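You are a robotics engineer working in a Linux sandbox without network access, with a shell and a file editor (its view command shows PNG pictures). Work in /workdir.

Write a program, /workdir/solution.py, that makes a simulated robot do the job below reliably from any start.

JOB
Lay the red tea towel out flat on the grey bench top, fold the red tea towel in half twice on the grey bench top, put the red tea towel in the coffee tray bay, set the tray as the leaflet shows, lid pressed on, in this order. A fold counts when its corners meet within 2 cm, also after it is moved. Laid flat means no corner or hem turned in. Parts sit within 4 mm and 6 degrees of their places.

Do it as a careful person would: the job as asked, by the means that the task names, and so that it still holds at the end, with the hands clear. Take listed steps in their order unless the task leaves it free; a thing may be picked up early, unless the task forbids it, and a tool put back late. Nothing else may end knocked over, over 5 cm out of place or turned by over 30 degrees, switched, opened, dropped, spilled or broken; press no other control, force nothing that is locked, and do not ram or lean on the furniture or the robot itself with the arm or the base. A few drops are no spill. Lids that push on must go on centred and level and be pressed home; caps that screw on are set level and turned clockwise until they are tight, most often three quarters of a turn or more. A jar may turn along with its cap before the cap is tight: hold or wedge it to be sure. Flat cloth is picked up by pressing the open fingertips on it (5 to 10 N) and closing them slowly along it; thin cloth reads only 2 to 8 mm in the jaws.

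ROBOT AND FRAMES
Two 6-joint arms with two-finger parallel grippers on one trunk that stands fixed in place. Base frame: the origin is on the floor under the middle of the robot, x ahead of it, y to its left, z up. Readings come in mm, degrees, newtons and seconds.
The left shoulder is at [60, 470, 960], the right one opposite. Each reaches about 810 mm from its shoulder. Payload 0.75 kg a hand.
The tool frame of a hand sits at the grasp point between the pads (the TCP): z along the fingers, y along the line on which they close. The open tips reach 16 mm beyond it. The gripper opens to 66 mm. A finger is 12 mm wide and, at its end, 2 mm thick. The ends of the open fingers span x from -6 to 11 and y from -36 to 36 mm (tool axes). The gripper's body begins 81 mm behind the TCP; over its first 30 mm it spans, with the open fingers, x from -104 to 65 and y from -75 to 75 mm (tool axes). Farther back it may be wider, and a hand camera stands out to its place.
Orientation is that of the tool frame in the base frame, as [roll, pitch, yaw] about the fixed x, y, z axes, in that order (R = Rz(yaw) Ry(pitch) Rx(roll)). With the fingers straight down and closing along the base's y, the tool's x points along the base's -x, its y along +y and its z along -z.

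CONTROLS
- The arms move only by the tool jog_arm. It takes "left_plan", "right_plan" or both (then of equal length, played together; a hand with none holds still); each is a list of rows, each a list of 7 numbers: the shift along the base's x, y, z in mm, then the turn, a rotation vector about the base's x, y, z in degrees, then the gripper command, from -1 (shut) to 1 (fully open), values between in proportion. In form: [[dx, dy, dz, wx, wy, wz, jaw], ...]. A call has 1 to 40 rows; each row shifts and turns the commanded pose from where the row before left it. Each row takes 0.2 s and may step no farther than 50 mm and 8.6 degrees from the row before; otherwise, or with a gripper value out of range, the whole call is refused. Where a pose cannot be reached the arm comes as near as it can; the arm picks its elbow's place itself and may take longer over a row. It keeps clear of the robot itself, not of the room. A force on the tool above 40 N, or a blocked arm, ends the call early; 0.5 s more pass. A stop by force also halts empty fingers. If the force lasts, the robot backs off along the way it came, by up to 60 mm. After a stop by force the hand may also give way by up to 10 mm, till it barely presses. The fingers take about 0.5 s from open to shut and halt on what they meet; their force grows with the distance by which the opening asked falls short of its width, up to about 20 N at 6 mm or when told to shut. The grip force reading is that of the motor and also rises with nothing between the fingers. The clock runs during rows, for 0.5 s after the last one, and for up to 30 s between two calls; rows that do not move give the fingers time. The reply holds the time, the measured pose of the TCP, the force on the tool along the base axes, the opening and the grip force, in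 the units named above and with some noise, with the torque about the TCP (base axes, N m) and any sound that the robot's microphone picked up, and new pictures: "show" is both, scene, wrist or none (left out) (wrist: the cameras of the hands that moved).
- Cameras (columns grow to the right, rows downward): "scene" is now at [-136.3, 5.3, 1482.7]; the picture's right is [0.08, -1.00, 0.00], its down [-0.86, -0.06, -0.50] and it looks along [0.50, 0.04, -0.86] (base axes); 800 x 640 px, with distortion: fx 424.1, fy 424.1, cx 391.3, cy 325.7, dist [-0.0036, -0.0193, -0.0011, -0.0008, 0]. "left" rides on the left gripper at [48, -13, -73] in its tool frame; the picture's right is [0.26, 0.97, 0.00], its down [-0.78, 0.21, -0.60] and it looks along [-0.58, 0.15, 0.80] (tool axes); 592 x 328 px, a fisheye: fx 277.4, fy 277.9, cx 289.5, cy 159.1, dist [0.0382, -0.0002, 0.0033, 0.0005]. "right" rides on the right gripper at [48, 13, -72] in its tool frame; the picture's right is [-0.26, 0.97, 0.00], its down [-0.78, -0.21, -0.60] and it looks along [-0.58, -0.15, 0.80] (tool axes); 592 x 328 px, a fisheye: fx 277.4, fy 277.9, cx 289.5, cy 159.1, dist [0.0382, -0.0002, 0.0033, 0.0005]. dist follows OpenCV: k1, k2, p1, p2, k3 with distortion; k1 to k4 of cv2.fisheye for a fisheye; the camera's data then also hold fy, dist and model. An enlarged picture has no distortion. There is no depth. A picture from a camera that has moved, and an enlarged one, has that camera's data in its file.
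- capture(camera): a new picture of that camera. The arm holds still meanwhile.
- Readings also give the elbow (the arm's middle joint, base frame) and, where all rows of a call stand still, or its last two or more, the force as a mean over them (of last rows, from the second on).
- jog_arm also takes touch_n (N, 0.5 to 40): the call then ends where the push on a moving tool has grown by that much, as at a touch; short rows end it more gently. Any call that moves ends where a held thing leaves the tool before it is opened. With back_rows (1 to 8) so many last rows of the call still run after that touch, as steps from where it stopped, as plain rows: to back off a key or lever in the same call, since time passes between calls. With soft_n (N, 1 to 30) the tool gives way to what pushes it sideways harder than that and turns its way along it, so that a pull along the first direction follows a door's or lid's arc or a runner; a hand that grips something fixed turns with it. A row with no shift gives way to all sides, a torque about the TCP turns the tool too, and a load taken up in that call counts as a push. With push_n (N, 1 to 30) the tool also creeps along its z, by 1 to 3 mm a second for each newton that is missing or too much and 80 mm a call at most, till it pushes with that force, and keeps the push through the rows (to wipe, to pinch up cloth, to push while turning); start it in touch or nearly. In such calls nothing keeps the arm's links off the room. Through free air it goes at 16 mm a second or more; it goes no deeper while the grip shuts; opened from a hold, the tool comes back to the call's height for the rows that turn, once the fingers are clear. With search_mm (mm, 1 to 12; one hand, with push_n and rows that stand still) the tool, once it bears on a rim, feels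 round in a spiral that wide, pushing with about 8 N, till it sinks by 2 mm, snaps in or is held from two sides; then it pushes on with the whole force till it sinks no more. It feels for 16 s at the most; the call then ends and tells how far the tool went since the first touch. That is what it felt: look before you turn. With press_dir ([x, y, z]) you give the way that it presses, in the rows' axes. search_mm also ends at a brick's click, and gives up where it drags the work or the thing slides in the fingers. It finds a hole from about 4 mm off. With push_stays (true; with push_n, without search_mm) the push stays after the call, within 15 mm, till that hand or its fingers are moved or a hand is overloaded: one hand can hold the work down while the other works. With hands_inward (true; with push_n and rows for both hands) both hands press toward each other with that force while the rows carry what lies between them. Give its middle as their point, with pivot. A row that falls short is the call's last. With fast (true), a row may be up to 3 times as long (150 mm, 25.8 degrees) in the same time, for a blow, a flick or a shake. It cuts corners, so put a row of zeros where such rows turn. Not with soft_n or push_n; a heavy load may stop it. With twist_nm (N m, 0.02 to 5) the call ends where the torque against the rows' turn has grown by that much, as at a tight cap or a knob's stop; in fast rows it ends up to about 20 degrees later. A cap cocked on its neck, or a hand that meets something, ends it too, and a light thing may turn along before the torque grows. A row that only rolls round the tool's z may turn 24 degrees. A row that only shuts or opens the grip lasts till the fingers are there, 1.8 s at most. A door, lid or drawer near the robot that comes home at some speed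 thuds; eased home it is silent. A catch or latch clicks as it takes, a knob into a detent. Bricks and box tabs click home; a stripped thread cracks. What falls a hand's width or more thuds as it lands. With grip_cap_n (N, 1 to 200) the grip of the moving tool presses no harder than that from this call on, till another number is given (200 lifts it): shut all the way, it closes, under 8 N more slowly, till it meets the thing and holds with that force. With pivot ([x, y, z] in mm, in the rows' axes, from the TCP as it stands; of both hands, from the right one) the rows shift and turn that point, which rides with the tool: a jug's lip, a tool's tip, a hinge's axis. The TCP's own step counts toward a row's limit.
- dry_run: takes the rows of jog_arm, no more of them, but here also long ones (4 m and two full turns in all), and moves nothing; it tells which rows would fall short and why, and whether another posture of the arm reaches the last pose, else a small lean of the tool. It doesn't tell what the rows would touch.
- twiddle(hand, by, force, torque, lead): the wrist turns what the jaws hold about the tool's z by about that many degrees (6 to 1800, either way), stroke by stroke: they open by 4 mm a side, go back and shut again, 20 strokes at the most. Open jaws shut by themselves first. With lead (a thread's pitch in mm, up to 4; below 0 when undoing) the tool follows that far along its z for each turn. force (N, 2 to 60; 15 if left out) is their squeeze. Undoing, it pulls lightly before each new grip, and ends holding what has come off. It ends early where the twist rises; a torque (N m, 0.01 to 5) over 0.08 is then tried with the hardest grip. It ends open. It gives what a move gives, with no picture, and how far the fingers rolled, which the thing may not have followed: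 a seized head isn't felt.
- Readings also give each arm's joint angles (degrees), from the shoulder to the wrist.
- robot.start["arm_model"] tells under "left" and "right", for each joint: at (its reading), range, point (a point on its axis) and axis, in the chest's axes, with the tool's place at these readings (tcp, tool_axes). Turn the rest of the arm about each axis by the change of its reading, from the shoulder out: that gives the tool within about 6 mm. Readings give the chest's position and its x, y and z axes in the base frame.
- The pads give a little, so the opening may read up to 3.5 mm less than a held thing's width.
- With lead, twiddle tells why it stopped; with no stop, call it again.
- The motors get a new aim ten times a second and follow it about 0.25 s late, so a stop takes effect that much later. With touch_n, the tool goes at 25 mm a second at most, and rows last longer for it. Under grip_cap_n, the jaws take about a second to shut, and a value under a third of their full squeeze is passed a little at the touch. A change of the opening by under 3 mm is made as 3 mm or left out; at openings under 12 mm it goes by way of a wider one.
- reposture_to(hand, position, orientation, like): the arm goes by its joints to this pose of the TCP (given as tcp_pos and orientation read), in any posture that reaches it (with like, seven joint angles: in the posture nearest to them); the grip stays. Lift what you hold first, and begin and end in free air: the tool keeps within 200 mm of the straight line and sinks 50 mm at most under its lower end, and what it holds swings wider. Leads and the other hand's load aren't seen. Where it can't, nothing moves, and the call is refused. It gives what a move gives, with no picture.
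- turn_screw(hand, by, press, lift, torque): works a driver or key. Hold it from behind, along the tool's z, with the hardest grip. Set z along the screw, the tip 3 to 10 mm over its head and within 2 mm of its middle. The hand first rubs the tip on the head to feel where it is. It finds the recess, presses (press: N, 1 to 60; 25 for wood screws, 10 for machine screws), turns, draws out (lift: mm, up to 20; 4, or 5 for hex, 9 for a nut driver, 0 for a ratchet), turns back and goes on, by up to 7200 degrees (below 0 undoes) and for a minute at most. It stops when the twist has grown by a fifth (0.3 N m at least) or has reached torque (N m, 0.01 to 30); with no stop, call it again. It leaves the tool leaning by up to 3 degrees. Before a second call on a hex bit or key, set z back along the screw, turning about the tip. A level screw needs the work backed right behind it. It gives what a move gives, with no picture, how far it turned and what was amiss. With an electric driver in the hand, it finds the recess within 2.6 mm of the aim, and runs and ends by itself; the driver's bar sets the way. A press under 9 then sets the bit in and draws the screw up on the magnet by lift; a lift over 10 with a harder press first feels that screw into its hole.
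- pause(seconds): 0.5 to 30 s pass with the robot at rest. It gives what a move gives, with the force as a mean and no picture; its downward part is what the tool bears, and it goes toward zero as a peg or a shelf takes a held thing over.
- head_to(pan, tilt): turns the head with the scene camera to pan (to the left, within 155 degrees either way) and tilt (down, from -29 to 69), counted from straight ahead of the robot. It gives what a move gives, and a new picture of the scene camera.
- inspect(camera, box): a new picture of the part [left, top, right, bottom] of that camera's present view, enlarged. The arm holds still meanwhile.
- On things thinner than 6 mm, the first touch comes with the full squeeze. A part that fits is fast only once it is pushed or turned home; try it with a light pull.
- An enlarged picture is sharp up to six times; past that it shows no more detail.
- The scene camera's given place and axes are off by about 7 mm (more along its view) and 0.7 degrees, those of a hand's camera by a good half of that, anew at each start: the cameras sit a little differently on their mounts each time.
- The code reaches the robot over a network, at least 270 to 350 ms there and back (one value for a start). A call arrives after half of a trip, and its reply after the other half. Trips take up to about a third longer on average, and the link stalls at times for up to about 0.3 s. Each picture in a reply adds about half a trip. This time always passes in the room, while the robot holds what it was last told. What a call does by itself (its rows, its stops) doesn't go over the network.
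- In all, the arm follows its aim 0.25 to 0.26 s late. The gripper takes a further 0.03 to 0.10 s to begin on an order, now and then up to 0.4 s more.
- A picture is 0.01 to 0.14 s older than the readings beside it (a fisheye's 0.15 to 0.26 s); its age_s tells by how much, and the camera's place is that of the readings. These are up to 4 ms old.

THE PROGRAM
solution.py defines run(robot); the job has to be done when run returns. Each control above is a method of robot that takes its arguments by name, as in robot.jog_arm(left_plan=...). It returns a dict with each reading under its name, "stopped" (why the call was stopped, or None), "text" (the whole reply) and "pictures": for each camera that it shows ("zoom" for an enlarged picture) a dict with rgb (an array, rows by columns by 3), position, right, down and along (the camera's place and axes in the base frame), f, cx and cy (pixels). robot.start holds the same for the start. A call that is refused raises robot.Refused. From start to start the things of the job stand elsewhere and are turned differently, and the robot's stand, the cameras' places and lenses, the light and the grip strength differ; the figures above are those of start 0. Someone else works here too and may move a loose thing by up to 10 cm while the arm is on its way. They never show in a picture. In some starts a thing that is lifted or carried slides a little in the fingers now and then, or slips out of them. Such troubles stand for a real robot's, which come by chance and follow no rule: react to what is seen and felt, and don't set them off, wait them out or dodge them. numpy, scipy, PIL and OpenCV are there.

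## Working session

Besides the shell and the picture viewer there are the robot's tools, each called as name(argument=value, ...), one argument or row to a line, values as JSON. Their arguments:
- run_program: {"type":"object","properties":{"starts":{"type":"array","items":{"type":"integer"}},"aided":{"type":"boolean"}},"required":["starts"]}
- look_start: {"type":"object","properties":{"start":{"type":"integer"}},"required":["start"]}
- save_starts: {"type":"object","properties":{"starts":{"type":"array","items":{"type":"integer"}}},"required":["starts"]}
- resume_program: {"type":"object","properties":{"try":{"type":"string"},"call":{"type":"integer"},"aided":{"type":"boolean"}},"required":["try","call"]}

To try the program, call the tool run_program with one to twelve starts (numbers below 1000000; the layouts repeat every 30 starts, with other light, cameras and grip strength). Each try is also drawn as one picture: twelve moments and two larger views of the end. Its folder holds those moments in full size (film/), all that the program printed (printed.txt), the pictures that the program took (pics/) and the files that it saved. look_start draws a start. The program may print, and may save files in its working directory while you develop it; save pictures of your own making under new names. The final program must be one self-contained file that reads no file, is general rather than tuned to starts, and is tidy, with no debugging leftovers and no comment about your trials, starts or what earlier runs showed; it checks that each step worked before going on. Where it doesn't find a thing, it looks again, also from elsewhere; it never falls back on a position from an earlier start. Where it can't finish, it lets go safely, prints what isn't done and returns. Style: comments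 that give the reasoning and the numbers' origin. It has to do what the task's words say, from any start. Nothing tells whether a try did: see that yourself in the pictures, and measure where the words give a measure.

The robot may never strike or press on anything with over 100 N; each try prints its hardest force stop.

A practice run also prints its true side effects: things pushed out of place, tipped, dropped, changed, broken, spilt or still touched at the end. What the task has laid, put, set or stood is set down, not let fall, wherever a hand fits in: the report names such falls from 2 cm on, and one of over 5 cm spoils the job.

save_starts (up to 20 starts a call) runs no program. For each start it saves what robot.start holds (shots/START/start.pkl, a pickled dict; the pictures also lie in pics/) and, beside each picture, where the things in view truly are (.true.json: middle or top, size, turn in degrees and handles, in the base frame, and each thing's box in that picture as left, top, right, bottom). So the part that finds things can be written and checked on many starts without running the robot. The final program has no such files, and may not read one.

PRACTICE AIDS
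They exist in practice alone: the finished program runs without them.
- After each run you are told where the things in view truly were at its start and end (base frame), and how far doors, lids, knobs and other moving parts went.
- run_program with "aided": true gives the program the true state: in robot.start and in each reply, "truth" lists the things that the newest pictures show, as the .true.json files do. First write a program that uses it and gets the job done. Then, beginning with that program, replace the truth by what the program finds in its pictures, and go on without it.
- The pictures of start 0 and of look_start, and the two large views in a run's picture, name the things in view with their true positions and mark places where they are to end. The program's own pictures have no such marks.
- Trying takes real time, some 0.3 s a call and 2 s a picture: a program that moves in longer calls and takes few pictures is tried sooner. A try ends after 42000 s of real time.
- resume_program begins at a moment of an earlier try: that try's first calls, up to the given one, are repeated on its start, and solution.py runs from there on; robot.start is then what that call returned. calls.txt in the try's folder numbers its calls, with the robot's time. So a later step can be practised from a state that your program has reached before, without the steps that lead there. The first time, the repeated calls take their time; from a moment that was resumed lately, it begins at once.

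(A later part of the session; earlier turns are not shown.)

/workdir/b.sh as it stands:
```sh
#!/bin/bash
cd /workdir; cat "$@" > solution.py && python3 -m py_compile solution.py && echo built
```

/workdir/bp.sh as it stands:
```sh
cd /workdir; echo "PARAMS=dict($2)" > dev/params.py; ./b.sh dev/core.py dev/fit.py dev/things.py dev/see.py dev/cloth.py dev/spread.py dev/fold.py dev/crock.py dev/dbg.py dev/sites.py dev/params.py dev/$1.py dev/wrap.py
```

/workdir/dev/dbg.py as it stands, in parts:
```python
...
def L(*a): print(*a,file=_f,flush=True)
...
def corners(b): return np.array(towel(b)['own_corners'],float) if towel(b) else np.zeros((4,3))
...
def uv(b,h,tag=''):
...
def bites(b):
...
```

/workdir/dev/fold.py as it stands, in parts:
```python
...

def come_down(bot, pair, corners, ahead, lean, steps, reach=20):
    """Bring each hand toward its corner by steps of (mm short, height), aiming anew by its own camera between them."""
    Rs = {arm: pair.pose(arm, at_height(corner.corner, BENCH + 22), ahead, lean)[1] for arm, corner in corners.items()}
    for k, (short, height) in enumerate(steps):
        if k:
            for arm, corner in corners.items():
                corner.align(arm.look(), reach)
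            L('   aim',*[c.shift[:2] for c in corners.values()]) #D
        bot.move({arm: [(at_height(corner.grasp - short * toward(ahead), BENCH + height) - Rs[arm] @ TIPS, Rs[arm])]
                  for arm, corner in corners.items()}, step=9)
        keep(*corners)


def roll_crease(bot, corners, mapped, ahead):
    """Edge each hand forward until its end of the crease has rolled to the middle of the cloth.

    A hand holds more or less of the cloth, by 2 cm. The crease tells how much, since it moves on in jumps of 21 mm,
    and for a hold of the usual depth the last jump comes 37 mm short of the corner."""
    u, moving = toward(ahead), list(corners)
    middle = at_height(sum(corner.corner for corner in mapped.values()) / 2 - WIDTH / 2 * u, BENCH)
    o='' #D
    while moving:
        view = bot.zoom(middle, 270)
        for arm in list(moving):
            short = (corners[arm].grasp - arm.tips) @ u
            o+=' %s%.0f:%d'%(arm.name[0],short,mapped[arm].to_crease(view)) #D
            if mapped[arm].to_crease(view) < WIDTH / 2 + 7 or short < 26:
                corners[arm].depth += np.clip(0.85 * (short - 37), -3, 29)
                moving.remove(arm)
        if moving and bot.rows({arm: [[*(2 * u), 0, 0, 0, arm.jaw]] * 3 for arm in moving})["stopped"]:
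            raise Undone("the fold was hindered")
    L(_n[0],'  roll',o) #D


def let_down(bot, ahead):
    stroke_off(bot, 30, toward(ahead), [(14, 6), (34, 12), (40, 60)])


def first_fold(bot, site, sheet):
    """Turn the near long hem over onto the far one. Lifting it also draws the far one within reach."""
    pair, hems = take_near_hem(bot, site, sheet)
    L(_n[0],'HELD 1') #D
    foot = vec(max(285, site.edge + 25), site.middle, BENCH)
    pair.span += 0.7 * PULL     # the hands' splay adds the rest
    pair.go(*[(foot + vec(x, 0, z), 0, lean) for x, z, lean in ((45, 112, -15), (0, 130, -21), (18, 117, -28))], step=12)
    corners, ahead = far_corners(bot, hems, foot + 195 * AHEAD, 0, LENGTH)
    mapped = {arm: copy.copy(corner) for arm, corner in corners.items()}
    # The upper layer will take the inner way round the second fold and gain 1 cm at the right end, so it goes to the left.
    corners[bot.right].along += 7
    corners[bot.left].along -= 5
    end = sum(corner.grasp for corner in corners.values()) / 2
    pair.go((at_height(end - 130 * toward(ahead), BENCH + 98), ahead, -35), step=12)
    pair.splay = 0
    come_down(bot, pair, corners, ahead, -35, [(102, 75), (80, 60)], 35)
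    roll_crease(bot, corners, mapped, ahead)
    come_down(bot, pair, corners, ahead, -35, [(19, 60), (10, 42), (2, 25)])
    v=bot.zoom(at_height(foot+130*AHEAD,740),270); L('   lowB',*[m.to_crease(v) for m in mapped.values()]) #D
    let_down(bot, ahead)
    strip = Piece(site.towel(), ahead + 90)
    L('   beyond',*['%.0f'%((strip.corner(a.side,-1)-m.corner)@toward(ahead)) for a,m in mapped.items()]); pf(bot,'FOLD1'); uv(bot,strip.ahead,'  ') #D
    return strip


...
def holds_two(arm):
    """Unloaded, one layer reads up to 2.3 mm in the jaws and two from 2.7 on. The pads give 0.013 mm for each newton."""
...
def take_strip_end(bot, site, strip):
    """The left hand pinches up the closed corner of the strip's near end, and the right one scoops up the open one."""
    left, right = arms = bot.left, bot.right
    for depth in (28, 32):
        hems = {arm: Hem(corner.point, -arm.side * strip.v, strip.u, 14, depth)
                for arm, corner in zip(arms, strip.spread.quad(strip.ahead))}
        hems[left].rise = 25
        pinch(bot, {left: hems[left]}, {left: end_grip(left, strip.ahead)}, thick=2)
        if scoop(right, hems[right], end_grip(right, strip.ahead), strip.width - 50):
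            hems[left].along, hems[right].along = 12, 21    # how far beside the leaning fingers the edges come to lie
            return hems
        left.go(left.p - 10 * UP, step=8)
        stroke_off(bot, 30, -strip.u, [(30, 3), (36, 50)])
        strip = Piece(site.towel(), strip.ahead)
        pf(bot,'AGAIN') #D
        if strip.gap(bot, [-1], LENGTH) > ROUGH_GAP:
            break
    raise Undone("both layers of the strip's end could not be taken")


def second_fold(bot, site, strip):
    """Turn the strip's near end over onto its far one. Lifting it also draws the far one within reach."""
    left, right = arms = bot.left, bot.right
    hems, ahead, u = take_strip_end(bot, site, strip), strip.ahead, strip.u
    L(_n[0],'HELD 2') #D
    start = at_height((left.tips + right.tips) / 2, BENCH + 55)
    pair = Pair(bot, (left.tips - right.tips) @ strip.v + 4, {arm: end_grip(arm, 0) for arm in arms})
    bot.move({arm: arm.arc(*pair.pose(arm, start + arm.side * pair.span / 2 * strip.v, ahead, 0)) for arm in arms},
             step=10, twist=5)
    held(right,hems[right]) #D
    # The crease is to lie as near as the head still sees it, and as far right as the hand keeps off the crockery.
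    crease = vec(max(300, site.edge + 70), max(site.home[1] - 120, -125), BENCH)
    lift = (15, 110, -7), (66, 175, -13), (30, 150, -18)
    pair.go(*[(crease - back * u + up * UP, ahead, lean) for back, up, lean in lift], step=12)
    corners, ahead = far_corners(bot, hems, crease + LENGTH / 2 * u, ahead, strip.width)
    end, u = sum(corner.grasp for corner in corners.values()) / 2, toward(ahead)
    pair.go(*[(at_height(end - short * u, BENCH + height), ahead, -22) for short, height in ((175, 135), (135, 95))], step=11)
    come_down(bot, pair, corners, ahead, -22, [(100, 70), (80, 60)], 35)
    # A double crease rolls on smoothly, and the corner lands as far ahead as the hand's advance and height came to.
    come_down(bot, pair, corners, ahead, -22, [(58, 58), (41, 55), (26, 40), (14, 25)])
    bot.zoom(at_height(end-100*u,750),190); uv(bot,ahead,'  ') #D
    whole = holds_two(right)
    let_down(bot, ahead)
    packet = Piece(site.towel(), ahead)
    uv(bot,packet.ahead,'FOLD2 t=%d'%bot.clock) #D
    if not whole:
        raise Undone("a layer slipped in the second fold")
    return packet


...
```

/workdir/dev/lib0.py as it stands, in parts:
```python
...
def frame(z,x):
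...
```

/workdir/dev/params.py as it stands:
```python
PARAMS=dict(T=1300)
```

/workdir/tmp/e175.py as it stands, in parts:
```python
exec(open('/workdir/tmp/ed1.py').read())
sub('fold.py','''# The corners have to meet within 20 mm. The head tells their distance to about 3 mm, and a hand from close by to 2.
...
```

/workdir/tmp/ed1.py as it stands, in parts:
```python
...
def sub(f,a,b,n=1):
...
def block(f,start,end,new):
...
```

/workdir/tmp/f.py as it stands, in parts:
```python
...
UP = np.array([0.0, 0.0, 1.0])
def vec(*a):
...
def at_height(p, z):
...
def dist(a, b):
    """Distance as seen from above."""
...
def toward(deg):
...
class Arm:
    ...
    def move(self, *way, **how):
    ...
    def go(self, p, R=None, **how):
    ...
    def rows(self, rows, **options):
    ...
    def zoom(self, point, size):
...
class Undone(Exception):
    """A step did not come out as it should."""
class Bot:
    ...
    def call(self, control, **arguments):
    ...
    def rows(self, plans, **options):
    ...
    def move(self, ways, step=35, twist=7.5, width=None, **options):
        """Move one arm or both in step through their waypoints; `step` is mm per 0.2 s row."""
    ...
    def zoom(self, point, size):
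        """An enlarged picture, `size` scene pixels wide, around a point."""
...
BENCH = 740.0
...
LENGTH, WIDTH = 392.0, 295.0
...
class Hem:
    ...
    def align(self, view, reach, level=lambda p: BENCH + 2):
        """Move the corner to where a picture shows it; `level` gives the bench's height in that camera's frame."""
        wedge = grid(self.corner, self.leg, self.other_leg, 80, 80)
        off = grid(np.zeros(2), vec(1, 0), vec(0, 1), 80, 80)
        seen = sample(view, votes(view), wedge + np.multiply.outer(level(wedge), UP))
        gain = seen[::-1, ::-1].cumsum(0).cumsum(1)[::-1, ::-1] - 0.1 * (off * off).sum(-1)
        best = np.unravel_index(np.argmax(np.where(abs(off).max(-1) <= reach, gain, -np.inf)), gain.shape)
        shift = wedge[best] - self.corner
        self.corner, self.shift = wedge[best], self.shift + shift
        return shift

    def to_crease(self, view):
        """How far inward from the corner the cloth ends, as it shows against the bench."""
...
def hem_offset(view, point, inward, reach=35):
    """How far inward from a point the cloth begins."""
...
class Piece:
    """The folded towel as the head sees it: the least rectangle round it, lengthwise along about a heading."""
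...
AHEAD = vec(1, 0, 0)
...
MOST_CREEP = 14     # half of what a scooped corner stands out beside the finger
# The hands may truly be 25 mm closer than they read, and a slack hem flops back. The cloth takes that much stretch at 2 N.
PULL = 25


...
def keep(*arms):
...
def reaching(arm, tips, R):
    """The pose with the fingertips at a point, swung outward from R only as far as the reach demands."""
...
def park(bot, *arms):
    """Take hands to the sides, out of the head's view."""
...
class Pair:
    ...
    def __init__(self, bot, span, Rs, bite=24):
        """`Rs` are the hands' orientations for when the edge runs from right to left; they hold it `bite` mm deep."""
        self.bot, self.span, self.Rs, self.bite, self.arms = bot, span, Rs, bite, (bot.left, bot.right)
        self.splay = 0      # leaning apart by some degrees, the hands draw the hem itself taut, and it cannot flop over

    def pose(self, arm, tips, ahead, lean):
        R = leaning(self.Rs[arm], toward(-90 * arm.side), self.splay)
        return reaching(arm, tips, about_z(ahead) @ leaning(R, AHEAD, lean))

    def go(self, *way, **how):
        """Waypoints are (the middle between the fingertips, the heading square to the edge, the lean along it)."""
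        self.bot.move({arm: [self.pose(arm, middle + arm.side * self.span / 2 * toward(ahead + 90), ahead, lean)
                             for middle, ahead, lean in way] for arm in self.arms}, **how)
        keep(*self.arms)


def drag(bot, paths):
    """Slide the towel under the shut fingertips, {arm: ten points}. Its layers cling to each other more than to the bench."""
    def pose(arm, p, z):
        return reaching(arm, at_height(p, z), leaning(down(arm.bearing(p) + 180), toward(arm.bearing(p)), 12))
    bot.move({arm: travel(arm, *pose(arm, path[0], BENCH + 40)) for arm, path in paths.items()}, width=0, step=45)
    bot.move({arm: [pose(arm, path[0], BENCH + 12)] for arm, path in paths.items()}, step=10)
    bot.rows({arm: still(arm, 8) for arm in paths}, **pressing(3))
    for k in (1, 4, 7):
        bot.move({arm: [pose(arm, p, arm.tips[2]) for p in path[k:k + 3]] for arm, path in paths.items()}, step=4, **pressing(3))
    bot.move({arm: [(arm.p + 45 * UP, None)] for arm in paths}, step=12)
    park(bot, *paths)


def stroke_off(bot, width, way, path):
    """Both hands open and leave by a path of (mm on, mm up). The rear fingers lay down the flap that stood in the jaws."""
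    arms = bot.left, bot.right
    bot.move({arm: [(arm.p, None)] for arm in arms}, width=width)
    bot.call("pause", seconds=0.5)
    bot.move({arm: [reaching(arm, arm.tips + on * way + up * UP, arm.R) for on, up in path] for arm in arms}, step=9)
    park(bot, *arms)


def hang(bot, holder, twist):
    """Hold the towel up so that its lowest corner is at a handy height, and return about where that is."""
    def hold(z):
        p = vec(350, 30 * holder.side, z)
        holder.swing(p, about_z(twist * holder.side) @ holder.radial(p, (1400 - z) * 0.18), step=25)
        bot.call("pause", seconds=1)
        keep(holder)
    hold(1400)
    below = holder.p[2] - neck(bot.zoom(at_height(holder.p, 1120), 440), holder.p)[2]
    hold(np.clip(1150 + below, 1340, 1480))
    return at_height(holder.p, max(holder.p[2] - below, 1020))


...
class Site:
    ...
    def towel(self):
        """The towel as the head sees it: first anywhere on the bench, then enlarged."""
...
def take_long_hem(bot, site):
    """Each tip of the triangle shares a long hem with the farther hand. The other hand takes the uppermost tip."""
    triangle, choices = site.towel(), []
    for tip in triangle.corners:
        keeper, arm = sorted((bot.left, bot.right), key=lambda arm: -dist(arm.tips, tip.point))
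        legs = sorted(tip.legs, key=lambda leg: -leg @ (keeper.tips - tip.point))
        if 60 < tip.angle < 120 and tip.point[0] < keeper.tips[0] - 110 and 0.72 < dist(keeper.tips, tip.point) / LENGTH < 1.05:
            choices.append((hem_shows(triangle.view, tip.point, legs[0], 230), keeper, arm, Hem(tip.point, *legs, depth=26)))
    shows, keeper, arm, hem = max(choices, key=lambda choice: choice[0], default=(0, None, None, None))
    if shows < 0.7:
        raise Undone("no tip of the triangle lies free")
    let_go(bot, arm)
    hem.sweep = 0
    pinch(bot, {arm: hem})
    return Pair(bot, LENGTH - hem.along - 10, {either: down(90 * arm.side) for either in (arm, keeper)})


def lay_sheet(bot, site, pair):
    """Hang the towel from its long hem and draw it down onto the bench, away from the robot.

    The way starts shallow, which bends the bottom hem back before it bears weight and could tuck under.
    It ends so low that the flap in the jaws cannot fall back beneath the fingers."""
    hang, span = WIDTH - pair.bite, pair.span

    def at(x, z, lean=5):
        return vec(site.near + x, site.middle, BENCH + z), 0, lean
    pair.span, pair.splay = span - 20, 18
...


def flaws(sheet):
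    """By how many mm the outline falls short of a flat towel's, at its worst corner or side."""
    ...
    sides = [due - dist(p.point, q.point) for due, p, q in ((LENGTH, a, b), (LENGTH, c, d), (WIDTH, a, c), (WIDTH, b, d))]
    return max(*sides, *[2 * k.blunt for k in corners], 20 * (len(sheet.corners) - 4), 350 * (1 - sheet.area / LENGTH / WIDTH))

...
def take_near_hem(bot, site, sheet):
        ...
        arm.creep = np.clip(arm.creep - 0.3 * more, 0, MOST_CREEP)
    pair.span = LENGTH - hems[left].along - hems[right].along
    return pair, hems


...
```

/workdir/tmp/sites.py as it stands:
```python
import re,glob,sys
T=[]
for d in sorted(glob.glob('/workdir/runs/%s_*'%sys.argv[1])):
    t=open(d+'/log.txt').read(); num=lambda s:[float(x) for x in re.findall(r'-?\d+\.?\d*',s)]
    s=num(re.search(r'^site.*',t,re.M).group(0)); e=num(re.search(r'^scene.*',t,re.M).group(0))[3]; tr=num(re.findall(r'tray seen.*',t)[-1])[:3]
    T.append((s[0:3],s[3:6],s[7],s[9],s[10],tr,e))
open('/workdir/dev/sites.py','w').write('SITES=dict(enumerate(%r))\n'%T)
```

```bash
cd /workdir; cat > tmp/e176.py <<'E'
exec(open('/workdir/tmp/ed1.py').read())
# A
sub('cloth.py','''# The hands may truly be 25 mm closer than they read, and a slack hem flops back. The cloth takes that much stretch at 2 N.
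PULL = 25
''','')
sub('cloth.py','''        self.splay = 0      # leaning apart by some degrees, the hands draw the hem itself taut, and it cannot flop over
''','''        self.splay = 0      # leaning apart by some degrees, the hands draw the hem itself taut, and it cannot flop over
        self.place = None

    apart = property(lambda self: dist(self.bot.left.tips, self.bot.right.tips))
''')
sub('cloth.py','''                             for middle, ahead, lean in way] for arm in self.arms}, **how)
        keep(*self.arms)
''','''                             for middle, ahead, lean in way] for arm in self.arms}, **how)
        self.place = way[-1]
        keep(*self.arms)

    def tauten(self):
        """Draw the hands apart until the cloth holds them back. Their true distance is up to 25 mm off the reading."""
        o='%.0f/%.0f'%(self.span,self.apart) #D
        for _ in range(3):
            self.span = self.apart + 16
            self.go(self.place, step=4)
            held_back, self.span = self.span - self.apart, self.apart
            o+=' +%.1f(%.1f)'%(16-held_back,(self.bot.right.force-self.bot.left.force)[1]) #D
            if held_back > 6.5:
                break
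        L('   taut',o) #D
''')
block('cloth.py','def stroke_off(','def hang(','''def stroke_off(bot, arms, width, way, path):
    """Hands open and leave by a path of (mm on, mm up). The rear finger lays down the flap that stood in the jaws."""
    bot.move({arm: [(arm.p, None)] for arm in arms}, width=width)
    bot.call("pause", seconds=0.5)
    bot.move({arm: [reaching(arm, arm.tips + on * way + up * UP, arm.R) for on, up in path] for arm in arms}, step=9)
    bot.zoom(at_height(sum(a.tips for a in arms)/len(arms)-80*way,750),130+75*len(arms)) #D
    park(bot, *arms)


''')
sub('spread.py','LENGTH - hem.along - 10, {','LENGTH - hem.along - 30, {')
block('spread.py','    hang, span = WIDTH - pair.bite, pair.span','def flaws(','''    hang = WIDTH - pair.bite

    def at(x, z, lean):
        return vec(site.near + x, site.middle, BENCH + z), 0, lean
    pair.splay = 18
    pair.go(at(60, hang + 70, -15), step=25)    # leaning so, the flap that stands in the jaws tends to the far side
    pair.go(at(-20, hang + 50, -15), step=15)
    pair.tauten()
    bot.zoom(vec(site.near-20,site.middle,920),400); bites(bot) #D
    pair.go(at(-63, hang + 30, -10), at(-63, hang + 14, -10), step=12)
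    bot.call("pause", seconds=1)
    pair.span, pair.splay = pair.apart + 11, 0      # upright, for room beside the crockery
    pair.go(at(40, hang - 32, -10), at(hang - 30, 30, 0), at(hang - 12, 15, 0), step=15)
    bot.zoom(vec(430,site.middle,740),300); L('   span %.0f of %.0f'%(pair.apart,pair.span)) #D
    pair.span = pair.apart - 14     # let go under tension, the hem would spring back in waves
    pair.go(at(hang - 4, 11, 5), step=8)
    bot.zoom(vec(430,site.middle,740),300) #D
    stroke_off(bot, pair.arms, 16, AHEAD, [(22, 0), (38, 3), (38, 40)])
    return site.towel()


''')
# B
sub('spread.py','''    return max(*sides, *[2 * k.blunt for k in corners], 20 * (len(sheet.corners) - 4), 350 * (1 - sheet.area / LENGTH / WIDTH))''',
'''    return max(*sides, *[max(1.8 * k.blunt, k.angle - 98) for k in corners], 350 * (1 - sheet.area / LENGTH / WIDTH))''')
sub('spread.py','''    pair.span = LENGTH - hems[left].along - hems[right].along
    return pair, hems''','''    pair.span = LENGTH - hems[left].along - hems[right].along
    pair.go(pair.place, step=8)
    return pair, hems''')
sub('fold.py','''    pair.span += 0.7 * PULL     # the hands' splay adds the rest
''','''    pair.tauten()
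''')
# C
block('fold.py','''    o='' #D
    while moving:''','def first_fold','''    view = bot.zoom(middle, 270)
    for hem in mapped.values():     # the lower layer may have slewed by some degrees since the head found its end
        hem.corner = hem.corner + hem.inward * hem_offset(view, at_height(hem.corner + 55 * hem.leg, BENCH + 2), hem.inward, 22)
    o='' #D
    while True:
        for arm in list(moving):
            short = (corners[arm].grasp - arm.tips) @ u
            o+=' %s%.0f:%d'%(arm.name[0],short,mapped[arm].to_crease(view)) #D
            if mapped[arm].to_crease(view) < WIDTH / 2 + 8 or short < 26:
                corners[arm].depth += np.clip(0.85 * (short - 37), -3, 29)
                moving.remove(arm)
        if not moving:
            L(_n[0],'  roll',o) #D
            return
        if bot.rows({arm: [[*(2 * u), 0, 0, 0, arm.jaw]] * 3 for arm in moving})["stopped"]:
            raise Undone("the fold was hindered")
        view = bot.zoom(middle, 270)


''')
sub('fold.py','''    let_down(bot, ahead)
    strip =''','''    stroke_off(bot, pair.arms, 30, toward(ahead), [(14, 6), (34, 12), (40, 60)])
    strip =''')
sub('fold.py','stroke_off(bot, 30, -strip.u,','stroke_off(bot, arms, 30, -strip.u,')
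# D
sub('see.py','abs(off).max(-1) <= reach','(abs(off) <= reach).all(-1)')
sub('see.py','''"""Move the corner to where a picture shows it; `level` gives the bench's height in that camera's frame."""''',
'''"""Move the corner to where a picture shows it, by up to `reach` along its legs.

        `level` gives the bench's height in that camera's frame."""''')
sub('fold.py','''steps, reach=20):
    """Bring each hand toward its corner by steps of (mm short, height), aiming anew by its own camera between them."""''',
'''steps, reach=(0, 20)):
    """Bring each hand toward its corner by steps of (mm short, height), aiming anew by its own camera between them.

    Close by, the held cloth hides the side hem, so the aim then changes only forward and back."""''')
sub('fold.py','hems[left].along, hems[right].along = 12, 21 ','hems[left].along, hems[right].along = 15, 11 ')
block('fold.py','''    come_down(bot, pair, corners, ahead, -22, [(58, 58)''','''    packet = Piece(site.towel(), ahead)''','''    come_down(bot, pair, corners, ahead, -22, [(60, 58), (43, 55), (28, 40), (16, 25)])
    bot.zoom(at_height(end-100*u,750),190); uv(bot,ahead,'  ') #D
    whole = holds_two(right)
    for arm in arms:    # the open corner is the one that counts, so it stays held until the other hand has left
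        come_down(bot, pair, {arm: corners[arm]}, ahead, -22, [(16, 25)])
        stroke_off(bot, [arm], 30, u, [(14, 3), (34, 4), (48, 58)])
        uv(bot,ahead,'  ') #D
''')
E
python3 tmp/e176.py && ./bp.sh main "T=8" && python3 tmp/k.py 2>&1 | tail -5; python3 tmp/k2.py 2>&1 | tail -5; ./final.sh tmp/f.py
```

```text
built
   tray seen [495. 390.   0.]
   piece [486.9 467.9] 0  195 x 148 fill 0.997
   ends [89.6 68. ] [ 89.6 -80.2]
494    CHECK 0 true 0 (0 0 z0) 0,0 0,0
0.26057257786868016
right [ 301.2  175.6 1295.5] [ 378.3  -55.9 1319.9]
left [ 309.7 -186.  1262.7] [ 381.    65.5 1327.4]
left [ 306.5 -179.3 1280.6] [ 381.6   57.8 1310.9]
left [ 301.2 -175.6 1295.5] [ 378.3   55.9 1319.9]
(array([370., -30.,   0.]), np.float64(25.0))
  2265  15271 111572 tmp/f.py
unused globals {'ring', 'run'}
unused methods []
unused attrs set()
long lines 0 130
```

run_program(
  starts=[0],
  aided=true,
)

```text
start 0: the program ran to its end; ended at 10 s after 4 calls; force stops 0; side effects: none; picture: runs/176_start0/film.png
truly, at the start (base frame, mm): red tea towel middle [454.0, 464.0, 760.0], its own corners [[468.0, 531.0, 741.0], [540.0, 422.0, 748.0], [477.0, 410.0, 784.0], [369.0, 550.0, 741.0]], 27% lying open; grey bench top top [625.0, 160.0, 740.0], turned -90.0 degrees; coffee tray bay top [445.0, 133.0, 745.0], turned -90.0 degrees; espresso cup middle [314.0, -205.0, 777.0], turned -88.0 degrees; espresso cup middle [398.0, -202.0, 777.0], turned -88.0 degrees; espresso cup middle [584.0, -310.0, 777.0], turned 0.0 degrees; espresso cup middle [396.0, -332.0, 775.0], turned -52.0 degrees; sugar pot middle [482.0, -199.0, 779.0], turned -88.0 degrees; milk flask middle [617.0, -209.0, 782.0], turned -23.0 degrees; sugar pot lid middle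 [485.0, -283.0, 762.0], turned -88.0 degrees; coffee tray middle [445.0, 50.0, 755.0], turned -90.0 degrees
truly, at the end (base frame, mm): red tea towel middle [454.0, 464.0, 760.0], its own corners [[468.0, 531.0, 741.0], [540.0, 422.0, 748.0], [477.0, 410.0, 784.0], [369.0, 550.0, 741.0]], 27% lying open; grey bench top top [625.0, 160.0, 740.0], turned -90.0 degrees; coffee tray bay top [445.0, 133.0, 745.0], turned -90.0 degrees; espresso cup middle [314.0, -205.0, 777.0], turned -88.0 degrees; espresso cup middle [398.0, -202.0, 777.0], turned -88.0 degrees; espresso cup middle [584.0, -310.0, 777.0], turned 0.0 degrees; espresso cup middle [396.0, -332.0, 775.0], turned -52.0 degrees; sugar pot middle [482.0, -199.0, 779.0], turned -88.0 degrees; milk flask middle [617.0, -209.0, 782.0], turned -23.0 degrees; sugar pot lid middle [485.0, -283.0, 762.0], turned -88.0 degrees
```

```bash
cd /workdir; for f in cloth spread fold see; do cp dev/$f.py dev/${f}_177.py; done; ./bp.sh main "T=1150"
```

```text
built
```

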